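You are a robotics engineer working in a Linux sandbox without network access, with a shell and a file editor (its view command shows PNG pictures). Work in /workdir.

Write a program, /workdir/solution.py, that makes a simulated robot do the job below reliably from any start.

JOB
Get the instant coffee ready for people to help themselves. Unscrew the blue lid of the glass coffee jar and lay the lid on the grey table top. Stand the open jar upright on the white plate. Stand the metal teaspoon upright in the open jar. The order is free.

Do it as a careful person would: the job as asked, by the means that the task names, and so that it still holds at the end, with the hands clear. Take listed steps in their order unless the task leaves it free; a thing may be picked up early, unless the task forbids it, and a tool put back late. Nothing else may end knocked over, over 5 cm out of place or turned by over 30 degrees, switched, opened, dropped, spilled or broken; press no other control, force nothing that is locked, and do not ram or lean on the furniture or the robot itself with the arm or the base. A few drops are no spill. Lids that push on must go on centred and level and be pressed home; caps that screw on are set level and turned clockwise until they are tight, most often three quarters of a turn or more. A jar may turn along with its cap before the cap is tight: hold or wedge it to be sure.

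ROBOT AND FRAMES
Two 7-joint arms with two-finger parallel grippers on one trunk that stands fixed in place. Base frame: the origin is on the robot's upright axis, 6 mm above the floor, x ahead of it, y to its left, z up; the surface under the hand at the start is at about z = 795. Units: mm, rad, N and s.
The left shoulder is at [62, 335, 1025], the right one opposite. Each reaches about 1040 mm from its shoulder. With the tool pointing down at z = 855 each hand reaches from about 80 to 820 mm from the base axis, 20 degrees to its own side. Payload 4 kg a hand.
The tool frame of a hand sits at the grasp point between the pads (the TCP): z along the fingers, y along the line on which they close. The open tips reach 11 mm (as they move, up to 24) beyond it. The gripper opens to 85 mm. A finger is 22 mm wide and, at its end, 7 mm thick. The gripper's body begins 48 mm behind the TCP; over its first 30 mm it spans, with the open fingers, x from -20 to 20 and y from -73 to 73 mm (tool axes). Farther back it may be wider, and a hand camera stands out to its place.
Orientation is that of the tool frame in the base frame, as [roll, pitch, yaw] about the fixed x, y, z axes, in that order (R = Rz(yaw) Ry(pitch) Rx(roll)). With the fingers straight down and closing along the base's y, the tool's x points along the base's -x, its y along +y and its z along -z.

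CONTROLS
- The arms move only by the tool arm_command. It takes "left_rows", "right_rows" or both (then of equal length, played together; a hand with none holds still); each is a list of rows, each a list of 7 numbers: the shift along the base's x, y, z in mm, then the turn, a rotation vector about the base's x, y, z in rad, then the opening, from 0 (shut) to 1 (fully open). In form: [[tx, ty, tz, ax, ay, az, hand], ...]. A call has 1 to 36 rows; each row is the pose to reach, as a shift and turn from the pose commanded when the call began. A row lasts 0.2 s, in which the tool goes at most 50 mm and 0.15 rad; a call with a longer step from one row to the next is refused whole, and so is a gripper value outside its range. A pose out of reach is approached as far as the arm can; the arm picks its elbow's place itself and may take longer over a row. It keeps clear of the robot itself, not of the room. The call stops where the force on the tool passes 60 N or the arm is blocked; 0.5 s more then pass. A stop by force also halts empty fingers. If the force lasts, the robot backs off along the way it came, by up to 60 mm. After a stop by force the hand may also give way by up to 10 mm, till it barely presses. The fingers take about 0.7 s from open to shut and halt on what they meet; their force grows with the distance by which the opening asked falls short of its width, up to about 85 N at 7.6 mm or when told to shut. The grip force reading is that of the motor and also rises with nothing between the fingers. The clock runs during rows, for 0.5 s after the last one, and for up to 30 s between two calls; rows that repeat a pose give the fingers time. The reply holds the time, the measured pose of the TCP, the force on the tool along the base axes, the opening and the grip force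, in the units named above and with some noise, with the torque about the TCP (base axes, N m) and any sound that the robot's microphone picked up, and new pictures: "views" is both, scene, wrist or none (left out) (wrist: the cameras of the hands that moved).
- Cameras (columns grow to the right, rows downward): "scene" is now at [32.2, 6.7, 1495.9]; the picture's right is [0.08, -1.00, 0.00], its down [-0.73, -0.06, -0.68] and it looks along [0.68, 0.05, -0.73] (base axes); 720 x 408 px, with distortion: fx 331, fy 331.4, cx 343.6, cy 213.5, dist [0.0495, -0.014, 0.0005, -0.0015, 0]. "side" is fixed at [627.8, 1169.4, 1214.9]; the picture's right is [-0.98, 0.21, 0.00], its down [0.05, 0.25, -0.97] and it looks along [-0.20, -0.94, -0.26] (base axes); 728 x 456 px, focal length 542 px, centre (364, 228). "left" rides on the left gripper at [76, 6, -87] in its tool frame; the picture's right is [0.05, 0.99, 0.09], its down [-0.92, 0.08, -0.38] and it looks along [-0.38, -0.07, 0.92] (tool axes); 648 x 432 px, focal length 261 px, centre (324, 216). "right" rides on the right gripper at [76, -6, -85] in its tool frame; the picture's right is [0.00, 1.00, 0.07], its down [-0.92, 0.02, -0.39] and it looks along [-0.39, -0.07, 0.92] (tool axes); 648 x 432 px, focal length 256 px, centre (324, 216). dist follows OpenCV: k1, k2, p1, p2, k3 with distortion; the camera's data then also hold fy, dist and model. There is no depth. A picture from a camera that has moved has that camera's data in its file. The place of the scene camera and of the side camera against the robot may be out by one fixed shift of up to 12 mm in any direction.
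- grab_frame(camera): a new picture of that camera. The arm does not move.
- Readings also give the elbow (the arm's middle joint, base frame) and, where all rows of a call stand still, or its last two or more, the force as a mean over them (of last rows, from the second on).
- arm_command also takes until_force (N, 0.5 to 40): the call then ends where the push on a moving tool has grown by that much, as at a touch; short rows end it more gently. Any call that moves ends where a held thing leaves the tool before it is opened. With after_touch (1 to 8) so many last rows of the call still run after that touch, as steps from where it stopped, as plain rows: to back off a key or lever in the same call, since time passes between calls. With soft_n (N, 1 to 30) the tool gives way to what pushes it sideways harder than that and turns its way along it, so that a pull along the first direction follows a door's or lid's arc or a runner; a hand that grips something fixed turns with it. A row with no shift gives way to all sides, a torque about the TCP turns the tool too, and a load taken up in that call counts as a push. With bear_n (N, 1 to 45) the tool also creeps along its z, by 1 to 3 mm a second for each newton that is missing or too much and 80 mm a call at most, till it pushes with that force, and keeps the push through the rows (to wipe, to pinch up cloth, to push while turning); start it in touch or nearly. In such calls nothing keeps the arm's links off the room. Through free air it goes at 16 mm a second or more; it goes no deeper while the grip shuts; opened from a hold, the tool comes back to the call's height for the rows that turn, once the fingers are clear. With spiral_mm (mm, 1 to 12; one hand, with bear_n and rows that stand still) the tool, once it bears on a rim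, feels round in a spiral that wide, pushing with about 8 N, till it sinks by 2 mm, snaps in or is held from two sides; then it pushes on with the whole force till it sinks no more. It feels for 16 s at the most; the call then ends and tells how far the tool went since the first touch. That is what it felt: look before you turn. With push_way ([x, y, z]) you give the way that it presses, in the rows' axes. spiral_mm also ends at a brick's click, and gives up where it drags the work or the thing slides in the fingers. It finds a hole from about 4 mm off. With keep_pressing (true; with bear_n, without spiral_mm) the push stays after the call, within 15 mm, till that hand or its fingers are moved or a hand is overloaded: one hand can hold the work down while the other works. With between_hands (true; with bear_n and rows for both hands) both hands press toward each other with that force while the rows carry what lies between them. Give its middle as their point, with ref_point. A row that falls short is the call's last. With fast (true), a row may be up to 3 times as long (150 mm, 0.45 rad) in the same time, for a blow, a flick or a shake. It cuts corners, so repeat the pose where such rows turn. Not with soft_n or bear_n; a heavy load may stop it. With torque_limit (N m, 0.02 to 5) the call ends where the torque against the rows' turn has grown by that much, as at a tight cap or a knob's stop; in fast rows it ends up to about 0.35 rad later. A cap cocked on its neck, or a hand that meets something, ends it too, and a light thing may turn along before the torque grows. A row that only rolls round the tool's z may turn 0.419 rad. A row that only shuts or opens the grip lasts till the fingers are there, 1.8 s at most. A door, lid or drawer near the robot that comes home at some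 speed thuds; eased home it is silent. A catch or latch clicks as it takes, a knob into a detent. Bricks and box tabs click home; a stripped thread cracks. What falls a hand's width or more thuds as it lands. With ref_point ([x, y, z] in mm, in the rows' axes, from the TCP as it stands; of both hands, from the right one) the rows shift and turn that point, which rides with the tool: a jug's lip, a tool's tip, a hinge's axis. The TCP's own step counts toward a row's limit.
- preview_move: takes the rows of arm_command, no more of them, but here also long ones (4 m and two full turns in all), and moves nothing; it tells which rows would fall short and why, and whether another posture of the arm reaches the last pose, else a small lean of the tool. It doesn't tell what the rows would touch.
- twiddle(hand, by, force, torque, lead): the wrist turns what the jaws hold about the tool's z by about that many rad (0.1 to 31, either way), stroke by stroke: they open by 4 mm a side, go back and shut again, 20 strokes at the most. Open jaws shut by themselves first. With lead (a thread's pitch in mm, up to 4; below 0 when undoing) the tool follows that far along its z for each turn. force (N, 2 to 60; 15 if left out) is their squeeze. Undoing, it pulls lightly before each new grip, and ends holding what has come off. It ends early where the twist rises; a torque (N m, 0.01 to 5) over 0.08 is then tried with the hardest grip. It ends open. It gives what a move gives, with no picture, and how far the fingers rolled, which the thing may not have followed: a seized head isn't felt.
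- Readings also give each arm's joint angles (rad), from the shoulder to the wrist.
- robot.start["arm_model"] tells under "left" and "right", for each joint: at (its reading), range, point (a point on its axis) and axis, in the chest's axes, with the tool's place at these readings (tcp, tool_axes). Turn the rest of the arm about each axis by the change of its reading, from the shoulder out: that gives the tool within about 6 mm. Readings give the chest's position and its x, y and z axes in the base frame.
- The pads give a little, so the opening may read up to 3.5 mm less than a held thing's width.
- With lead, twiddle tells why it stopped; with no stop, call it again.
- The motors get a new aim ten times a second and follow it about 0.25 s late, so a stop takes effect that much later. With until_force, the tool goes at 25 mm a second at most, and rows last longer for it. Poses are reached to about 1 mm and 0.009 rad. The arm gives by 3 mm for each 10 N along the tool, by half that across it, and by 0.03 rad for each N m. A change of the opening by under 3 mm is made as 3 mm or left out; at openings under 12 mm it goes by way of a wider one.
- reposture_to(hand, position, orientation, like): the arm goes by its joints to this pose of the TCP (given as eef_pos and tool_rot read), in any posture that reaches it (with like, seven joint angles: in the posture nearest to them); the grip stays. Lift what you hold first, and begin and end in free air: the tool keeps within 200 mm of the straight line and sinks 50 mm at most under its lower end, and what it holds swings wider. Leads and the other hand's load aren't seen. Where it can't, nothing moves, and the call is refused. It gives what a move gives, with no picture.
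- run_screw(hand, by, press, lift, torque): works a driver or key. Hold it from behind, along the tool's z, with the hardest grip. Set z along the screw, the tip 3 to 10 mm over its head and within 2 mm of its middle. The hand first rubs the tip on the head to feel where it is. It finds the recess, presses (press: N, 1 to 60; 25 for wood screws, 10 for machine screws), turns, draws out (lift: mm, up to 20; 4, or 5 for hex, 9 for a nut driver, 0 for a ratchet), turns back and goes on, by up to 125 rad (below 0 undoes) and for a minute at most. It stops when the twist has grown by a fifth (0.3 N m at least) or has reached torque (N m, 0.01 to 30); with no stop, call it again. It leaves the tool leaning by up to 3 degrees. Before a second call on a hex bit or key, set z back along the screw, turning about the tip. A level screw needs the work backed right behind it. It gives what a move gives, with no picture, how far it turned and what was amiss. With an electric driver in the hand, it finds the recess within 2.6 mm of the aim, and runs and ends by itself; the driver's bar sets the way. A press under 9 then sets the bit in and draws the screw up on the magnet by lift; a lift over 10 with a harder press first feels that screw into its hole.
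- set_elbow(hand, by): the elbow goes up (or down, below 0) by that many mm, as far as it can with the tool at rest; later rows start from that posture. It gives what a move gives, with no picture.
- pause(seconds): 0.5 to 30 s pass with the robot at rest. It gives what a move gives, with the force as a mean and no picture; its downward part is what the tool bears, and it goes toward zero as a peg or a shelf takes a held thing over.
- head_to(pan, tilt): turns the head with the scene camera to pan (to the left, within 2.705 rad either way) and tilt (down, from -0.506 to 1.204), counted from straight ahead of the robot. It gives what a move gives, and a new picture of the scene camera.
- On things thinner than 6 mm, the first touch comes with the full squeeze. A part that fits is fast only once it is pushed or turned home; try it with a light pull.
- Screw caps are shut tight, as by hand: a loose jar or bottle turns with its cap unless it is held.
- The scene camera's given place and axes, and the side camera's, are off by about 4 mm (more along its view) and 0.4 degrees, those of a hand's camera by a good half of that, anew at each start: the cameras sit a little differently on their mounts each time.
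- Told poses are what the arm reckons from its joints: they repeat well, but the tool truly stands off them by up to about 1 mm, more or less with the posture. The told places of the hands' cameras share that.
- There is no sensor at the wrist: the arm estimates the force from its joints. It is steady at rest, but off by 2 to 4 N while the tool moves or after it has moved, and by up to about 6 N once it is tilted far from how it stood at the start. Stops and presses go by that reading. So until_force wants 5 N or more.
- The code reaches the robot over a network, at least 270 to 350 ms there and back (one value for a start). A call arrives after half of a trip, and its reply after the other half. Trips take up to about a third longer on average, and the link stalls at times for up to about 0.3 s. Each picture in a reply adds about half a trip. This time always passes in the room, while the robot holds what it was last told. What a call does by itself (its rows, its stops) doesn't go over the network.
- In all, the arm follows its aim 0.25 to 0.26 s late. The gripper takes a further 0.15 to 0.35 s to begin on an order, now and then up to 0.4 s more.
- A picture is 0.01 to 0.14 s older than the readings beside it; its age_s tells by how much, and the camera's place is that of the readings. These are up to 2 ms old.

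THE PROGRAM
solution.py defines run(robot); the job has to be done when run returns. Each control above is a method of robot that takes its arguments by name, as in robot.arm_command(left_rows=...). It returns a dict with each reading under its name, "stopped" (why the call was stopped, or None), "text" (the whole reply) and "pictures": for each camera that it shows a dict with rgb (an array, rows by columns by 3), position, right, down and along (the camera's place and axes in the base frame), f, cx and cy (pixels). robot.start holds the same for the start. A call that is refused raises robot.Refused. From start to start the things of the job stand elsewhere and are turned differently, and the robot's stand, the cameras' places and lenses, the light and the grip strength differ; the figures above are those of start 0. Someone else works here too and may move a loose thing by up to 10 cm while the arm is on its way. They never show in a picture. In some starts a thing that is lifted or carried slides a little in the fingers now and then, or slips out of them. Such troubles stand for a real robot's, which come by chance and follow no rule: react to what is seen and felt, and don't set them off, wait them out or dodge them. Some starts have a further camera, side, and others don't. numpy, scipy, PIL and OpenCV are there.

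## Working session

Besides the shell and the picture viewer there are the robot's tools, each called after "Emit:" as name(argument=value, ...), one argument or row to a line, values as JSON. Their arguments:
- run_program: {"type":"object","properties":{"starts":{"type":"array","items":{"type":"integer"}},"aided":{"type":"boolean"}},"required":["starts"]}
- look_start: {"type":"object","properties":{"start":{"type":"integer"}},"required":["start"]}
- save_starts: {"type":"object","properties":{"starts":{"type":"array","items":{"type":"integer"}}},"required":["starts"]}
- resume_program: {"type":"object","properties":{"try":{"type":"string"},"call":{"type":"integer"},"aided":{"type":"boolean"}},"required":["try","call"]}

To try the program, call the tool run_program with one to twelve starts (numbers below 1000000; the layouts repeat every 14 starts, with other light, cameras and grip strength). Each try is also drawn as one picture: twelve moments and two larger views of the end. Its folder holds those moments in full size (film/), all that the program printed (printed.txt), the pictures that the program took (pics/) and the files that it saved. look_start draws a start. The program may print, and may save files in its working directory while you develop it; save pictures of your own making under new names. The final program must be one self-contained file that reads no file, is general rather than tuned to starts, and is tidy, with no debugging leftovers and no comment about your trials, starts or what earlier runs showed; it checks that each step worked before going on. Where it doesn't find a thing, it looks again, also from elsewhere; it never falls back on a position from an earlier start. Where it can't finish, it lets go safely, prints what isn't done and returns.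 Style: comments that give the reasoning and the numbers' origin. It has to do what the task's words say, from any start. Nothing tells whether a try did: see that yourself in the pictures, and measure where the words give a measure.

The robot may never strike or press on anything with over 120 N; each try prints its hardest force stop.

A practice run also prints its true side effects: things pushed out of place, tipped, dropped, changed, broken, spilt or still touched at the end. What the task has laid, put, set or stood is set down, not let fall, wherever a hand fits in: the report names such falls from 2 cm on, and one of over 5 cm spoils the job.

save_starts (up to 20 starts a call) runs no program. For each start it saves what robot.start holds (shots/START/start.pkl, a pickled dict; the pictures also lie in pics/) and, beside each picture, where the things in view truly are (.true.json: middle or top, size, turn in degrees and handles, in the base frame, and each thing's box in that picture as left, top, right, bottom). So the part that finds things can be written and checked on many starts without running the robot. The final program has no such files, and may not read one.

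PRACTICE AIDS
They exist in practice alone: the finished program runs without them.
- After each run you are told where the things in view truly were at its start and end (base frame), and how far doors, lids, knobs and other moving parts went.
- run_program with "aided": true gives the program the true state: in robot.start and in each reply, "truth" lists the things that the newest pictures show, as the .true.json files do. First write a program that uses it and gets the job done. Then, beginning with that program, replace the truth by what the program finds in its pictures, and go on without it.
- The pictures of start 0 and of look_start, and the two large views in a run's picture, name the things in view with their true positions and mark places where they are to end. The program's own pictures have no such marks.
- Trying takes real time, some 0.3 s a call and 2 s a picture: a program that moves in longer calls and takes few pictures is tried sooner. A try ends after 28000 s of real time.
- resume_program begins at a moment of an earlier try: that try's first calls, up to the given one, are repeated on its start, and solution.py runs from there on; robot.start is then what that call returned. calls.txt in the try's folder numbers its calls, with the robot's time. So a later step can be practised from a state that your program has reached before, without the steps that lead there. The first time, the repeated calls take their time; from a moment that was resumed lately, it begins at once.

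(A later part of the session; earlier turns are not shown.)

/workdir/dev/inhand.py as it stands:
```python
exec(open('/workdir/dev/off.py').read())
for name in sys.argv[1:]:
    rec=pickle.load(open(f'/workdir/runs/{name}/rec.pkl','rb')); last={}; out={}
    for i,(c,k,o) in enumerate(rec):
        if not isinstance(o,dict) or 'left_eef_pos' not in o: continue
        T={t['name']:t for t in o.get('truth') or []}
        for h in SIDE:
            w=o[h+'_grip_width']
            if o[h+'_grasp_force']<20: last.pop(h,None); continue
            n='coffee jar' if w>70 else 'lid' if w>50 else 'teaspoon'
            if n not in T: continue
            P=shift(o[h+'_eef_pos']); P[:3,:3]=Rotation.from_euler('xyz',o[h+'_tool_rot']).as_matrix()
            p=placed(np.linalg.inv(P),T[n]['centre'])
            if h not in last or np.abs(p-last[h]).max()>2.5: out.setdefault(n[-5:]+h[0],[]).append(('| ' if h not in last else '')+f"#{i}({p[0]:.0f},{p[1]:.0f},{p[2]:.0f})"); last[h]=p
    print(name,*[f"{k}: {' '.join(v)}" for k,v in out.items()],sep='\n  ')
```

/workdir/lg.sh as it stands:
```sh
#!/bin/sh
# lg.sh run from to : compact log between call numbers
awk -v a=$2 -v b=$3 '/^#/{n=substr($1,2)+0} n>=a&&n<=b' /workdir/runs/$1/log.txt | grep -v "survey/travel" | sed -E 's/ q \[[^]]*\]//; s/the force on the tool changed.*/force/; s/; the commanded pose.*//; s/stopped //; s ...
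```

View /workdir/runs/019_start36/film.png

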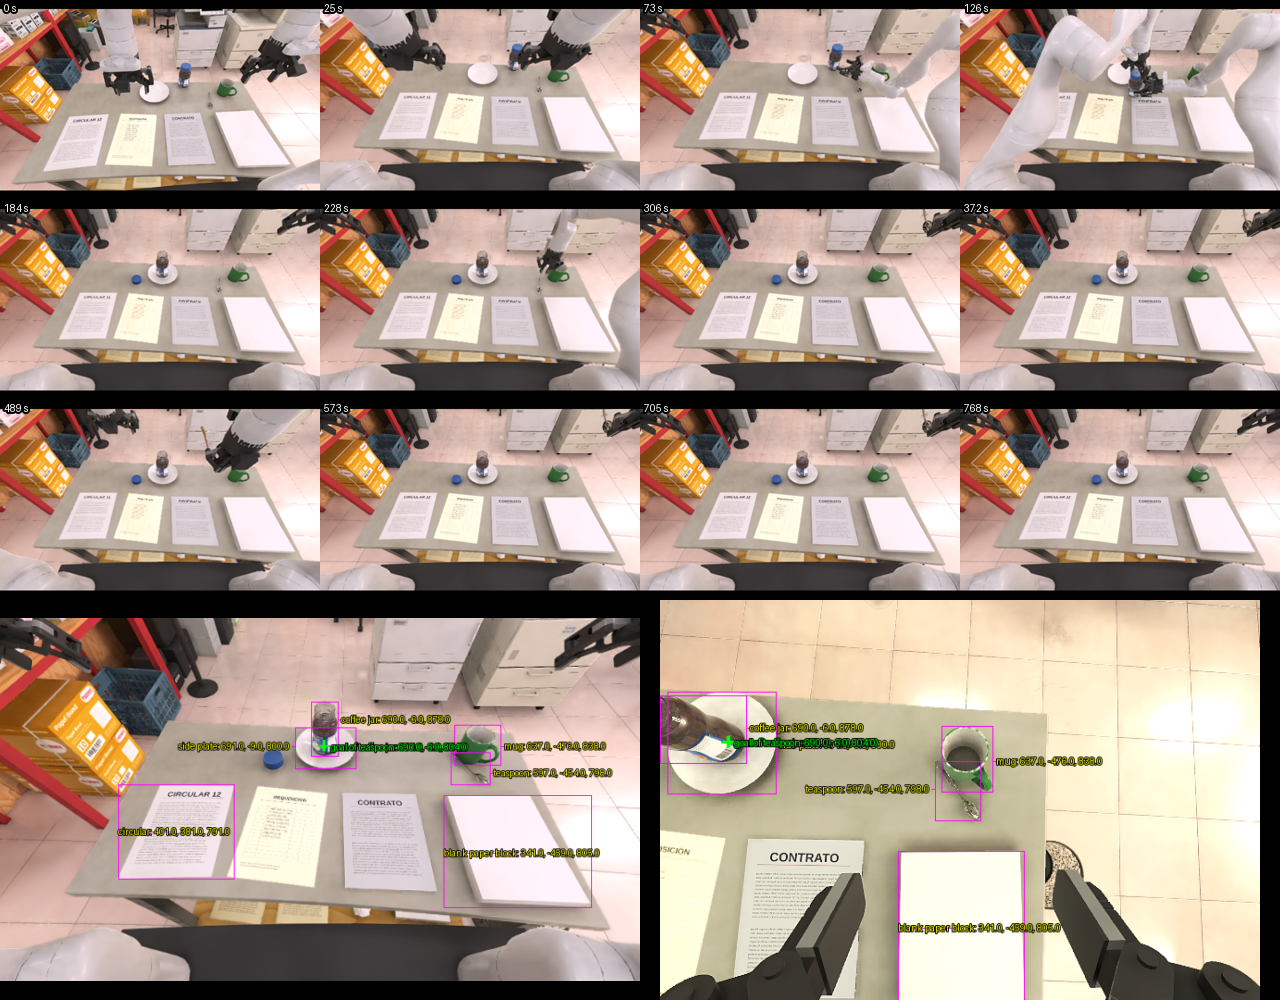

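```bash
cd /workdir && ./lg.sh 019_start39 76 160 220 | grep -v "^jar\|^rim\|^mug\|^lid\|pic \|clear_hands" | sed -E 's/^SURVEY.*; spoon/SURVEY spoon/' | cut -c1-170; echo; ./lg.sh 019_start42 20 110 220 | grep -v "^jar\|^rim\|^mug\|pic \|clear_hands" | sed -E 's/; plate.*//' | cut -c1-150
```

```text
#76 t234 pick_spoon/move R [756. -119.9 842.3] F [-0.2 0.4 1.1] w 22 0.10 
#77 t238 pick_spoon/feel/move R [755.4 -120.2 821.1] F [0.2 1.1 2.3] w 22 0.20 STOP in row 14 (right hand): force
#78 t239 pick_spoon/move R [755.6 -119.9 822. ] F [0.6 1.3 1.1] w 22 0 
#79 t241 pick_spoon/take/grip R [755.7 -119.9 822.1] F [0.6 0.9 0.9] w 7.20 35.20 
 TRUTH teaspoon (761 -126 804) -53 3
#80 t242 pick_spoon/move R [756.4 -120.5 911.1] F [-0.5 -0.4 -0.6] w 7.20 35.50 
 TRUTH teaspoon (763 -127 893) -53 5
#81 t247 pass_spoon/travel R [511. -6.9 918.6] F [0.8 0.6 1. ] w 0 29.20 STOP (right hand): the held thing left the tool
 TRUTH teaspoon (515 35 807) -86 7
spoons (([515. 34.2] -85.43 1.28) ([431.8 491.6] 95.28 0.47) ([171.8 317.2] 97.16 0.43))
SURVEY spoon [515. 34.2 796. ] err [0. -0.8 -1. ] dyaw 1; mug [758. -264. 796.] err
#102 t297 reach_spoon/close_in/travel R [513.3 43. 909.5] F [0. 0. -0.2] w 84.80 0.20 
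spoons (([513.4 34.7] -88.30 0.45) ([461.6 69.8] -168.36 0.33) ([419.8 61.2] 11.28 0.32))
#104 t304 pick_spoon/reach_spoon/travel R [489.8 -449.3 1194.6] F [2.4 -0.6 0.6] w 84.80 0 
#105 t311 reach_spoon/close_in/travel L [432.8 482. 909.7] F [0.1 -0.1 -0.1] w 85.20 0 
spoons (([431.7 498.4] 96 0.32) ([548.6 518.6] 62.86 0.16) ([344.7 501.3] -78.99 0.10))
spoons (([514.9 34.9] -85.43 1.24) ([172.5 318.8] 95.73 0.48) ([432.2 491.6] 95.28 0.47))
SURVEY spoon [514.9 34.9 796. ] err [-0.1 -0.1 -1. ] dyaw 1; mug [758. -263.5 796. ] 
#125 t361 reach_spoon/close_in/travel R [513.3 44. 910.5] F [0. -0.6 1.3] w 84.80 0 
spoons (([514.9 31.9] -86.51 0.42) ([416.1 60.4] -168 0.33) ([539.9 85.3] 10.93 0.31))
#127 t369 pick_spoon/reach_spoon/travel R [489.9 -449.4 1195.3] F [1. -0.9 -1.1] w 84.80 0.20 
#128 t376 reach_spoon/close_in/travel L [433.3 482.7 909.9] F [-0.2 -0.1 -0.4] w 85.20 0 
spoons (([436.7 487.8] 99.14 0.33) ([550. 520.4] 63.22 0.17) ([302.7 500.8] 96.63 0.06))
spoons (([514.6 34.1] -85.43 1.30) ([431.8 490.7] 95.20 0.43) ([172.5 317.2] 95.73 0.42))
SURVEY spoon [514.6 34.1 796. ] err [-0.4 -0.9 -1. ] dyaw 1; mug [758. -263. 796.] err 
#148 t424 reach_spoon/close_in/travel R [513.4 43. 910.2] F [1.3 -0.7 0.8] w 84.80 0.10 
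spoons (([515.1 33.4] -86.15 0.53) ([421.9 62. ] -168.72 0.33) ([472.6 72.1] 11.64 0.32))
CLOSE spoon [515.1 33.4 796. ] err [0.1 -1.6 -1. ] dyaw -0
#150 t428 pick_spoon/grip R [513.3 43. 909.9] F [1.2 -0.7 0.6] w 22 0 
#151 t429 pick_spoon/move R [514.7 41. 857.5] F [-0.9 1.1 0. ] w 22 0.10 
#152 t431 pick_spoon/move R [514.2 41.5 840.5] F [-0.4 1.6 1.9] w 22 0 
#153 t434 pick_spoon/feel/move R [514.6 41.9 824.2] F [-0.2 1.1 2.1] w 22 0 STOP in row 11 (right hand): force
#154 t435 pick_spoon/move R [514.4 42. 825.4] F [0.2 1.1 0.9] w 22 0.10 
#155 t437 pick_spoon/take/grip R [514.3 41.8 825.7] F [0.2 1.7 1.3] w 6.80 35.50 
#156 t438 pick_spoon/move R [514.6 40.9 909.9] F [0.1 0.1 -0.6] w 6.80 34.70 
 TRUTH teaspoon (515 34 891) -85 6
#157 t443 pass_spoon/travel R [499.7 -15. 918. ] F [1.1 0.2 1.6] w 6.80 35.20 
 TRUTH teaspoon (499 -6 900) -89 45
#158 t445 pass_spoon/grip L [490.3 448.1 1195.1] F [0.5 -0.8 -1.9] w 40 0 
#159 t448 pass_spoon/travel L [499.7 113.3 1013.5] F [0.1 1.4 -0.3] w 40 0 
#160 t450 pass_spoon/move L [500.1 73.9 972.2] F [0.4 1.4 -0.6] w 40 0 

table 4.75 [525.5 51.7 0. ]
lid [738.8 61.5 936. ] 1.03 0.87
spoons (([660.8 -63.2] 91.43 1.16) ([471.9 458.6] 92.06 0.64) ([554.4 -96.5] -71.55 0.57))
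SURVEY z 796.50 jar [738.8 61.5 796.5] err [0.8 -2.5 2.5]; lid [738.8 61.5 936. ] err [0.8 -2.5 1. ]
plan_jar left -0.98 ([570. 80. 796.5] [696. 358. 802.5])
#21 t67 take_jar/travel L [664.6 169.9 884. ] F [6.4 -1.4 -0.8] w 85.20 0.10 
CLOSE jar [736.5 65.5 796.5] err [-1.5 1.5 2.5]
#23 t71 take_jar/move L [698.8 120.9 873.9] F [4. -1.6 -1. ] w 85.20 0 
CLOSE jar [737.5 65. 796.5] err [-0.5 1. 2.5]
#25 t75 take_jar/move L [735. 68.2 862.1] F [2. -0.4 0.7] w 85.20 0.10 
#26 t78 take_jar/take/grip L [734.9 68.7 862.4] F [2.4 -0.4 0.6] w 75.10 54.50 
#27 t79 carry_jar/move L [734.9 68.9 899.4] F [5.5 -3.3 -6.3] w 75.10 54.60 
 TRUTH coffee jar (738 64 913) -178 0
 TRUTH lid (738 64 985) -178 0
#28 t84 carry_jar/move L [568.9 84.7 901.9] F [5.2 -0.1 -4.6] w 75.10 53.90 
 TRUTH coffee jar (571 79 916) 164 0
 TRUTH lid (571 79 988) 164 0
#29 t89 set_jar_down/feel/move L [569.4 83.8 862.1] F [5.9 -2. -0.5] w 75.10 53.20 STOP in row 23 (left hand): force
 TRUTH coffee jar (571 78 876) 164 0
 TRUTH lid (571 78 948) 164 0
#30 t93 unscrew/close_in/travel R [569.3 81.8 1030. ] F [-0.8 1.1 -1. ] w 85.20 0 
lid [571.5 78.8 936. ] 1.02 0.94
CLOSE lid [571.5 78.8 936. ] err [0.5 -0.2 1. ]
#32 t94 unscrew/move R [571.3 78.1 990.7] F [-1. 2. -1.1] w 85.20 0.10 
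#33 t97 unscrew/move R [572.2 79.1 960.4] F [-1.2 -0.6 0.1] w 85.20 0.10 
#34 t124 unscrew R [571.2 77.5 969.3] F [-1.7 -0.5 -2. ] w 64.80 53.50 STOP it has come off its thread and is still held
 TRUTH lid (571 78 957) 154 0
#35 t125 unscrew/take/grip R [571.2 77.5 969.2] F [-1.6 -0.5 -2. ] w 64.80 53.60 
#36 t128 unscrew/move R [571.3 77.6 988.9] F [-2.4 -0.8 -1.3] w 64.80 54.10 
 TRUTH lid (571 78 977) 154 0
#37 t128 unscrew/move R [570.7 77.4 1014.4] F [-0.2 -0.7 -1.3] w 64.80 54.10 
 TRUTH lid (570 78 1002) 154 0
#38 t132 lay_lid/travel R [342.7 18.9 1024.5] F [-0.1 0.7 -1.2] w 64.80 52.50 
 TRUTH lid (342 19 1015) 113 0
#39 t134 lay_lid/move R [343.9 18. 865.7] F [0.5 -0.9 2. ] w 64.40 52.20 
 TRUTH lid (344 18 861) 114 0
#40 t141 lay_lid/move R [344.9 18.1 812.8] F [-1.7 -1.2 2.9] w 64.40 51.60 
 TRUTH lid (344 18 808) 114 0
#41 t142 lay_lid/move R [343.6 17.4 879.1] F [0.6 0.1 -0.5] w 64.40 51.80 
 TRUTH lid (343 18 874) 114 0
#42 t144 lay_lid/travel R [356.9 35.1 1041.6] F [-0.3 -0.1 -1. ] w 64.40 51.50 
 TRUTH lid (358 37 1037) 115 20
#43 t148 lay_lid/travel R [763.5 -174.3 995.8] F [-1.1 0.3 -0.3] w 64.40 51.80 
 TRUTH lid (764 -173 991) 76 10
#44 t150 lay_lid/travel R [751.6 -177. 889.6] F [-1.7 -0.3 0.2] w 64.40 52.30 
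 TRUTH lid (752 -176 884) 76 2
#45 t151 lay_lid/move R [751.6 -177.9 865.3] F [-1.4 0.5 0.6] w 64.40 51.60 
 TRUTH lid (752 -177 860) 76 1
#46 t158 lay_lid/move R [752.9 -177.5 812.8] F [-1.5 -1.3 2. ] w 64.40 51.70 
 TRUTH lid (753 -177 808) 76 0
#47 t159 lay_lid/move R [751.9 -178.3 879.7] F [0.9 -0.3 0. ] w 64.40 51.40 
 TRUTH lid (752 -178 875) 76 1
#48 t161 lay_lid/travel R [765. -175.7 986.9] F [-1.2 -1.5 -1.5] w 64.40 51.60 
 TRUTH lid (766 -175 982) 76 10
#49 t165 lay_lid/travel R [519.5 -387.3 958.8] F [-1. -0.1 -0.9] w 64.40 51.60 
 TRUTH lid (520 -387 954) 56 9
#50 t166 lay_lid/travel R [504.1 -385.1 889.3] F [-1.1 -0.7 0.1] w 64.40 52.50 
 TRUTH lid (504 -384 884) 56 0
#51 t168 lay_lid/move R [504. -385.7 866.3] F [-0.7 0.8 0.1] w 64.40 52.40 
 TRUTH lid (504 -385 861) 56 0
#52 t172 lay_lid/move R [504.3 -385.9 842.8] F [-0.7 0.5 0.6] w 64.40 52.20 STOP in row 15 (right hand): force
 TRUTH lid (504 -385 838) 56 0
#53 t173 lay_lid/move R [503.6 -385.2 881.3] F [-0.7 1.8 -1.5] w 64.40 51.50 
 TRUTH lid (504 -385 876) 56 0
#54 t175 lay_lid/travel R [354.2 -368.5 892. ] F [-1.8 -0.6 0.2] w 64.40 51.70 
 TRUTH lid (354 -368 887) 56 0
#55 t176 lay_lid/move R [353.8 -370.4 865. ] F [-0.8 0.4 -0.7] w 64.40 51.70 
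 TRUTH lid (354 -370 860) 55 0
#56 t180 lay_lid/move R [354. -370.3 842.7] F [0.1 0.4 -0.4] w 64.40 51.60 STOP in row 15 (right hand): force
 TRUTH lid (354 -370 838) 55 0
#57 t181 lay_lid/move R [354.2 -370.1 881.3] F [-0.5 0.8 0.9] w 64.40 52 
 TRUTH lid (354 -370 876) 56 0
#58 t185 lay_lid/travel R [652.2 -439.1 891.1] F [-0.4 0.1 -0.6] w 64.40 50.70 
 TRUTH lid (652 -439 890) 53 0
#59 t186 lay_lid/move R [651.4 -439.6 865.9] F [0.2 0. -0.5] w 64.40 51.30 
 TRUTH lid (651 -439 864) 53 1
#60 t193 lay_lid/move R [653.2 -440. 812.6] F [1.1 -0.3 2.2] w 64.40 50.20 
 TRUTH lid (653 -440 811) 53 0
#61 t194 lay_lid/move R [651. -439.5 879.5] F [-1.5 -0.4 -0.4] w 64.40 50.90 
 TRUTH lid (651 -439 878) 52 0
#62 t196 lay_lid/travel R [665.4 -442. 971.1] F [-1.5 -0.1 -1.2] w 64.40 50.50 
 TRUTH lid (666 -441 970) 53 9
#63 t201 lay_lid/travel R [784.9 -364.4 889.6] F [-1.1 -0.1 -1.9] w 64.40 51 
 TRUTH lid (785 -364 888) -31 4
#64 t202 lay_lid/move R [785. -366.2 866.5] F [-0.7 -0.2 -1.8] w 64.40 50.70 
 TRUTH lid (785 -365 865) -31 4
#65 t209 lay_lid/move R [785. -366.3 814.1] F [-0.2 1.4 2.3] w 64.40 50.60 
 TRUTH lid (785 -366 813) -32 3
#66 t210 lay_lid/move R [784.1 -365.4 876.5] F [-0.9 -0.5 -0.9] w 64.40 50.70 
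 TRUTH lid (785 -365 875) -31 4
 TRUTH lid (779 -364 956) -31 7
#68 t214 set_jar_down/feel/move L [569.2 84. 862. ] F [4.7 -1.5 -1.1] w 75.10 53.80 STOP in row 4 (left hand): force
 TRUTH lid (491 -449 1194) -55 29
 TRUTH lid (328 -168 1197) -53 20
 TRUTH lid (519 -149 1196) -56 34
 TRUTH lid (699 -258 1196) -57 37
 TRUTH lid (487 -449 1201) -55 29
spoons (([660.4 -63.2] 91.43 1.14) ([471.9 458.6] 91.70 0.61) ([568.8 -103. ] 108.45 0.34))
SURVEY z 796.50 jar [570.5 75. 796.5] err [-0.5 -3. 2.5]; lid None
#91 t274 move_lid/lay_lid/travel R [588.8 208.6 1032.8] F [-0.5 0.3 -1.7] w 63.60 47.10 
 TRUTH lid (585 206 1046) -51 19
#92 t276 move_lid/lay_lid/move R [590.1 208.3 866.3] F [-0.5 0.8 -0.2] w 63.60 47.10 
 TRUTH lid (588 207 881) -52 10
#93 t283 move_lid/lay_lid/move R [589.7 207.3 817. ] F [-1.7 1.5 2.1] w 63.60 47 STOP in row 28 (right hand): force
 TRUTH lid (588 206 832) -52 8
#94 t285 lay_lid/release/grip R [589.7 207.2 817. ] F [-1.5 1.7 1.3] w 85.20 0.20 
 TRUTH lid (571 209 807) -50 0
#95 t286 move_lid/lay_lid/move R [590.1 207.2 880.2] F [-0.6 -0.1 -2.1] w 85.20 0 
```

```bash
cd /workdir && for r in 019_start34 019_start40; do ./lg.sh $r 20 50 220 | grep -v "^rim\|^mug\|^lid\|pic \|clear_hands\|^spoons\|^table" | sed -E 's/; lid.*//' | cut -c1-130 | head -28; echo; done; ./lg.sh 019_start40 60 260 220 | grep  "STOP\|TRUTH teaspoon\|^spoons\|CLOSE\|held\|take/grip" | sed -E 's/F \[[^]]*\]//' | cut -c1-130
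```

```text
SURVEY z 807.50 jar [744.8 -47.2 807.5] err [1.8 -0.2 0.5]
plan_jar left -1 ([610. 20. 807.5] [750. 312. 813.5])
#21 t69 take_jar/travel L [673.5 63.4 895.3] F [1.8 0.5 3.7] w 85.10 0 
 TRUTH coffee jar (735 -68 889) -61 0
 TRUTH lid (735 -68 962) -7 0
jar [734. -67.5 807.5] 0.78 0.34
jar [738.5 -75. 807.5] 0.61 0.30
jar [801.5 -62.5 807.5] 0.34 0.07
SURVEY z 807.50 jar [736.2 -67.2 807.5] err [1.2 0.8 0.5]
plan_jar left -1.03 ([610. 20. 807.5] [750. 312. 813.5])
#41 t126 take_jar/travel L [668.3 44.7 895.9] F [2. 1.3 1.6] w 85.10 0 
jar [734. -67.5 807.5] 0.79 0.32
jar [734. -68. 807.5] 0.76 0.31
CLOSE jar [734. -67.5 807.5] err [-1. 0.5 0.5]
#43 t130 take_jar/move L [698.5 -9.8 884. ] F [0.9 1.2 3.4] w 85.10 0 
jar [734. -67.5 807.5] 0.69 0.36
CLOSE jar [734. -67.5 807.5] err [-1. 0.5 0.5]
#45 t135 take_jar/move L [731.9 -63.9 873.2] F [2.2 0.3 3.4] w 85.10 0 
#46 t137 take_jar/take/grip L [732.2 -63.7 873.6] F [0.9 1. 3.7] w 74.90 71.40 
#47 t138 carry_jar/move L [732.3 -63.1 911.6] F [2. 0.6 -1.5] w 74.90 71 
 TRUTH coffee jar (735 -67 927) -61 0
 TRUTH lid (735 -67 1000) -6 0
#48 t141 carry_jar/move L [609.3 24.6 911.9] F [1.3 1. -1.8] w 74.30 68.70 
 TRUTH coffee jar (611 20 928) -81 1
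 TRUTH lid (611 18 1001) -27 1
#49 t146 set_jar_down/feel/move L [610.3 23.5 873.7] F [0.7 0. -0.6] w 74.30 69 STOP in row 22 (left hand): force
 TRUTH coffee jar (612 19 890) -81 1
 TRUTH lid (612 17 962) -27 1

SURVEY z 790 jar [726.5 -80.5 790. ] err [2.5 1.5 -6. ]
plan_jar left -1.05 ([630. 0. 790.] [808. 270. 796.])
#21 t68 take_jar/travel L [660.5 32.8 878.3] F [0.8 0.7 -1.6] w 85.20 0 
 TRUTH coffee jar (713 -94 877) -119 0
 TRUTH lid (713 -94 950) -73 0
jar [715.5 -98. 790. ] 0.49 0.42
jar [801. -119.5 790. ] 0.17 0.04
SURVEY z 790 jar [715.5 -92.8 790. ] err [2.5 1.2 -6. ]
plan_jar left -1.07 ([630. 0. 790.] [808. 270. 796.])
#41 t124 take_jar/travel L [651.7 21.8 878.2] F [0.6 0.7 -3.3] w 85.20 0.10 
jar [730.5 -137. 790. ] 0.36 0.42

spoons (([772.4 -280.5] 128.51 0.94) ([639.4 302.3] 82.21 0.53) ([612.3 -313.9] -124.30 0.31))
CLOSE jar [716. -97. 790.] err [3. -3. -6.]
CLOSE jar [714.5 -95. 790. ] err [1.5 -1. -6. ]
#66 t190 take_jar/take/grip L [712.7 -91.1 856.1]  w 75.70 73.50 
#69 t199 set_jar_down/feel/move L [629.8 4.1 867.9]  w 76.80 72.10 STOP in row 17 (left hand): force
CLOSE lid [629.8 1. 934.5] err [-1.2 0. -2.5]
#74 t235 unscrew R [630.8 2.7 966.6]  w 65.30 73.80 STOP it has come off its thread and is still held
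#75 t236 unscrew/take/grip R [630.7 2.7 966.5]  w 65.30 73.90 
#81 t256 lay_lid/move R [458.5 5.9 816.7]  w 65.30 74 STOP in row 25 (right hand): force
CLOSE plate [806. 272. 790.] err [2. 5. -6.]
#89 t280 set_jar_down/feel/move L [805.8 272.3 873.6]  w 76.80 72.70 STOP in row 23 (left hand): force
spoons (([774. -282.] 128.15 0.95) ([639.4 302.3] 82.21 0.52) ([611.4 -313.9] -124.66 0.34))
spoons (([767.2 -278.5] 126.63 1.10) ([711.6 -203.5] -54 0.34))
CLOSE spoon [767.2 -278.5 790. ] err [-2.8 2.5 -6. ] dyaw -1
#117 t350 pick_spoon/feel/move R [771.7 -284.7 819.4]  w 22 0 STOP in row 10 (right hand): force
#119 t352 pick_spoon/take/grip R [771.8 -284.3 820.6]  w 6.80 74.60 
 TRUTH teaspoon (770 -283 886) 127 1
 TRUTH teaspoon (500 -126 896) -90 45
#126 t376 pass_spoon/take/grip L [498.4 -76. 938.8]  w 3.60 71.20 
 TRUTH teaspoon (500 -121 892) -90 48
#130 t390 stand_spoon/travel L [676.5 46.9 1088.8]  w 0 57.30 STOP (left hand): the held thing left the tool
 TRUTH teaspoon (670 7 803) -108 13
spoons (([672.5 7.9] -106.66 1.07) ([639.4 302.3] 82.57 0.54) ([610.7 -318.2] 67.16 0.31))
spoons (([668.7 4. ] -106.57 0.95) ([636.4 -83.1] 66.09 0.36))
CLOSE spoon [668.7 4. 790. ] err [-1.3 -3. -3. ] dyaw 1
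#158 t451 pick_spoon/feel/move R [671.6 12.4 820.3]  w 22 0.10 STOP in row 11 (right hand): force
#160 t454 pick_spoon/take/grip R [671.3 12.4 821.7]  w 6.80 73.50 
#161 t456 pick_spoon/move R [670.9 11.8 897.2]  w 0 58.80 STOP in row 5 (right hand): the held thing left the tool
 TRUTH teaspoon (667 13 803) -113 18
spoons (([670.3 13.8] -114 1.20) ([640.9 305. ] 81.85 0.52) ([611.4 -313.9] -124.66 0.31))
spoons (([666.3 9.8] -113.64 0.91) ([650.6 -80.7] 97.07 0.19) ([551.1 76.4] -22.21 0.02))
CLOSE spoon [666.3 9.8 790. ] err [-0.7 -3.2 -2. ] dyaw -1
#188 t516 pick_spoon/feel/move R [669.8 17.8 820.5]  w 21.60 0 STOP in row 11 (right hand): force
#190 t519 pick_spoon/take/grip R [669.2 17.2 821.5]  w 6.80 73.60 
#191 t521 pick_spoon/move R [670.2 17. 904.9]  w 0 60.60 STOP in row 5 (right hand): the held thing left the tool
 TRUTH teaspoon (677 22 803) -115 13
spoons (([679.6 24.6] -113.28 0.95) ([639.6 301.8] 82.57 0.51) ([611. -314.6] -125.01 0.36))
spoons (([677.3 18.2] -117.58 0.76) ([615.9 -55.7] 38.86 0.24))
CLOSE spoon [677.3 18.2 790. ] err [0.3 -3.8 -3. ] dyaw -3
#218 t581 pick_spoon/feel/move R [680.5 25.2 821.1]  w 22.40 0.10 STOP in row 12 (right hand): force
#220 t584 pick_spoon/take/grip R [680.4 25.2 822.4]  w 6.80 74.10 
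 TRUTH teaspoon (678 21 886) -120 16
 TRUTH teaspoon (500 -126 897) -95 51
#227 t604 pass_spoon/take/grip L [498.4 -76.9 939.4]  w 5.60 73.40 
 TRUTH teaspoon (501 -122 893) -91 48
 TRUTH teaspoon (792 268 1062) -1 91
held (([-2.5 -31.9] -0) ([5. -23.3] 0) ([-16. -9.5] 0.02) ([-7.9 -1.4] 0.02) ([-1.5 2.3] 0.10) ([-7.8 1. ] 0.04) ([-6.7 17.5] 0.02
CLOSE jar [810.2 272.5 796. ] err [3.2 1.5 -6. ]
 TRUTH teaspoon (804 268 1003) 3 91
CLOSE jar [812.1 272.2 796. ] err [5.1 1.2 -6. ]
 TRUTH teaspoon (808 263 892) 11 90
 TRUTH teaspoon (807 262 893) -81 87
```

```bash
cd /workdir && for r in runs/016_* runs/017_* runs/019_*; do grep -m1 "^SURVEY" $r/log.txt | sed -E 's/SURVEY z ([0-9.]+) jar \[[^]]*\] err (\[[^]]*\]); lid \[[^]]*\] err (\[[^]]*\]); plate \[[^]]*\] err (\[[^]]*\]).*/\2 lid \3 plate \4/; s/  */ /g' | sed "s|^|${r##*start} |" | cut -c1-90; done
```

```text
20 [ 0.5 2. -2.5] lid [ 1.2 1.2 -2.2] plate [ 2. 3. -2.5]
21 [ 1.5 1.5 -4. ] lid [ 0.5 0. -1.2] plate [ 2. -1. -4.]
22 [-2. 1.5 2. ] lid [-2.2 0.8 1.5] plate [-3. -1. 2.]
23 [-1.5 2. -0.5] lid [-1.2 -0.5 -2.2] plate [ 0. -1. -0.5]
24 [1.5 0.5 0.5] lid [ 0.5 -0.2 2. ] plate [ 1. -2. 0.5]
25 [ 1. -1.5 -1. ] lid [ 1. 0.2 -2. ] plate [ 1. 0. -1.]
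26 [ 1. -3.5 -3. ] lid [ 0.5 0. -2. ] plate [ 0. -1. -3.]
27 [ 4.5 11.5 0. ] lid [0.2 0. 0. ] plate [ 1. -1. 0.]
20 [ 1.2 1.8 -2.5] lid [ 1.2 1.8 -1.5] plate [ 2. 3. -2.5]
25 [ 1. 0.2 -0.5] lid [ 1. 0.2 -1.2] plate [ 1. 0. -0.5]
28 [1.5 0.5 0.5] lid [ 1.5 0.5 -0.8] plate [ 2. -1. 0.5]
29 [ 1.8 -0.2 1. ] lid [ 2.8 -0.2 0. ] plate [ 4. -1. 1.]
30 [ 1.2 0.5 -0.5] lid [1.2 0.5 0.5] plate [ 1. -1. -0.5]
31 [-0.8 0.8 2.5] lid [-0.8 0.8 1. ] plate [-1. 2. 2.5]
32 [ 1. -0.5 -1.5] lid [ 1. -0.5 -2.2] plate [-1. -1. -1.5]
33 [ 1.8 0.5 -0.5] lid [ 1.8 0.5 -1. ] plate [ 2. 1. -0.5]
34 [ 1.8 -0.2 0.5] lid [ 1.8 -0.2 -1.2] plate [2. 1. 0.5]
35 [ 0.5 -0.2 -1.5] lid [ 0.5 -0.2 0. ] plate [ 0. -1. -1.5]
36 [-2.2 1.2 4. ] lid [-2.2 1.2 2.2] plate [-3. 1. 4.]
37 [ 0. -0.5 0. ] lid [ 0. -0.5 -2.8] plate [ 2. -1. 0.]
38 [ 2.5 -0.5 -3. ] lid [ 2.5 -0.5 -2.2] plate [ 1. 0. -3.]
39 [ 0.2 -0.5 0. ] lid [ 0.2 -0.5 -2.2] plate [-1. -2. 0.]
40 [ 2.5 1.5 -6. ] lid [ 2.5 1.5 -2.8] plate [ 4. 3. -6.]
41 [0.2 1.2 1.5] lid [ 0.2 1.2 -0.2] plate [1. 1. 1.5]
42 [ 0.8 -2.5 2.5] lid [ 0.8 -2.5 1. ] plate [ 2. -3. 2.5]
43 [-1.5 1.8 -0.5] lid [-0.5 1.8 -0.5] plate [-2. 1. -0.5]
```

```bash
cd /workdir && ./lg.sh 019_start41 88 100 220 | grep  "STOP\|TRUTH\|^spoons\|CLOSE\|held\|take/grip\|pick_spoon/move" | sed -E 's/F \[[^]]*\]//' | cut -c1-130; echo; grep -h -A1 "left the tool" runs/01[679]_*/log.txt | sed -E 's/F \[[^]]*\]//; s/ q \[[^]]*\]//; s/STOP.*//; s/^#[0-9]+ t[0-9]+ //' | grep -v "^--" | cut -c1-110; echo;  python dev/inhand.py 019_start42 019_start35 2>&1 | tail -20
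```

```text
spoons (([603.6 -204. ] 82.57 0.92) ([192.4 -299. ] -91.07 0.30) ([534.2 -109.8] -102.45 0.29))
spoons (([603.1 -204.1] 83.28 1.10) ([609.5 -110.5] -92.06 0.26) ([534.8 -153.2] 95.73 0.20))
CLOSE spoon [603.1 -204.1 802.5] err [0.1 0.9 1.5] dyaw 1
#96 t305 pick_spoon/move R [602.1 -212. 863.4]  w 22.30 0.10 
 TRUTH teaspoon (623 -234 808) 83 1
#97 t307 pick_spoon/move R [602. -212. 847.4]  w 22.30 0.10 
 TRUTH teaspoon (661 -286 808) 87 0
#98 t310 pick_spoon/feel/move R [601.9 -211.8 825.7]  w 22.30 0.10 STOP in row 14 (right hand): force
#99 t311 pick_spoon/move R [602. -211.6 826.6]  w 22.30 0 
#100 t313 pick_spoon/take/grip R [602. -211.6 826.6]  w 0 49.40 

pass_spoon/travel/move R [493.4 -17.6 922. ]  w 0.00 37.50 
   TRUTH teaspoon (515.00 12.00 807.00) -77.00 18
serve_spoon/pass_spoon/travel R [500.  -13.  919.9]  w 0.00 41.30 
   TRUTH teaspoon (507.00 43.00 807.00) -92.00 18
serve_jar/lay_lid/travel R [284.8  53.3 887.6]  w 30.80 1.80 
   TRUTH lid (265.00 86.00 810.00) 62.00 0
move_lid/lay_lid/travel L [427.6  61.1 983.3]  w 50.40 1.10 
   TRUTH lid (355.00 -46.00 815.00) -113.00 177
serve_spoon/pick_spoon/move R [ 668.8 -254.6  907. ]  w 0.00 40.40 
   TRUTH teaspoon (674.00 -251.00 815.00) -124.00 0
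survey/travel L [ 378.1  205.7 1190. ]  w 0.00 32.10 
   TRUTH teaspoon (245.00 230.00 802.00) -34.00 151
serve_spoon/pass_spoon/travel R [ 604.9 -195.6  897.9]  w 0.00 33.70 
   TRUTH teaspoon (603.00 -214.00 809.00) -10.00 2
serve_spoon/pass_spoon/travel R [511.   -6.9 918.6]  w 0.00 29.20 
   TRUTH teaspoon (515.00 35.00 807.00) -86.00 7
serve_spoon/stand_spoon/travel L [ 676.5   46.9 1088.8]  w 0.00 57.30 
   TRUTH teaspoon (670.00 7.00 803.00) -108.00 13
serve_spoon/pick_spoon/move R [670.9  11.8 897.2]  w 0.00 58.80 
   TRUTH teaspoon (667.00 13.00 803.00) -113.00 18
serve_spoon/pick_spoon/move R [670.2  17.  904.9]  w 0.00 60.60 
   TRUTH teaspoon (677.00 22.00 803.00) -115.00 13
serve_spoon/pass_spoon/travel R [642.1 -59.4 904.2]  w 0.00 42.90 
   TRUTH teaspoon (646.00 -83.00 802.00) 84.00 0

019_start42
  e jarl: | #26(14,0,3) | #122(15,-0,5)
  lidr: | #34(-0,0,12) #38(1,-0,10) #39(-0,0,5) #58(0,-0,1) #75(-0,-1,-2) #87(0,-0,-6) #91(-1,-1,-14)
  spoonr: | #159(9,0,18) #161(-18,8,103) | #191(7,-0,18)
  spoonl: | #198(-1,4,67)
019_start35
  e jarl: | #26(18,-0,1) #44(10,0,2)
  lidr: | #31(-0,-0,12)
  spoonr: | #76(9,1,18) #78(21,19,86) | #107(9,1,16)
  spoonl: | #114(0,6,68)
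```

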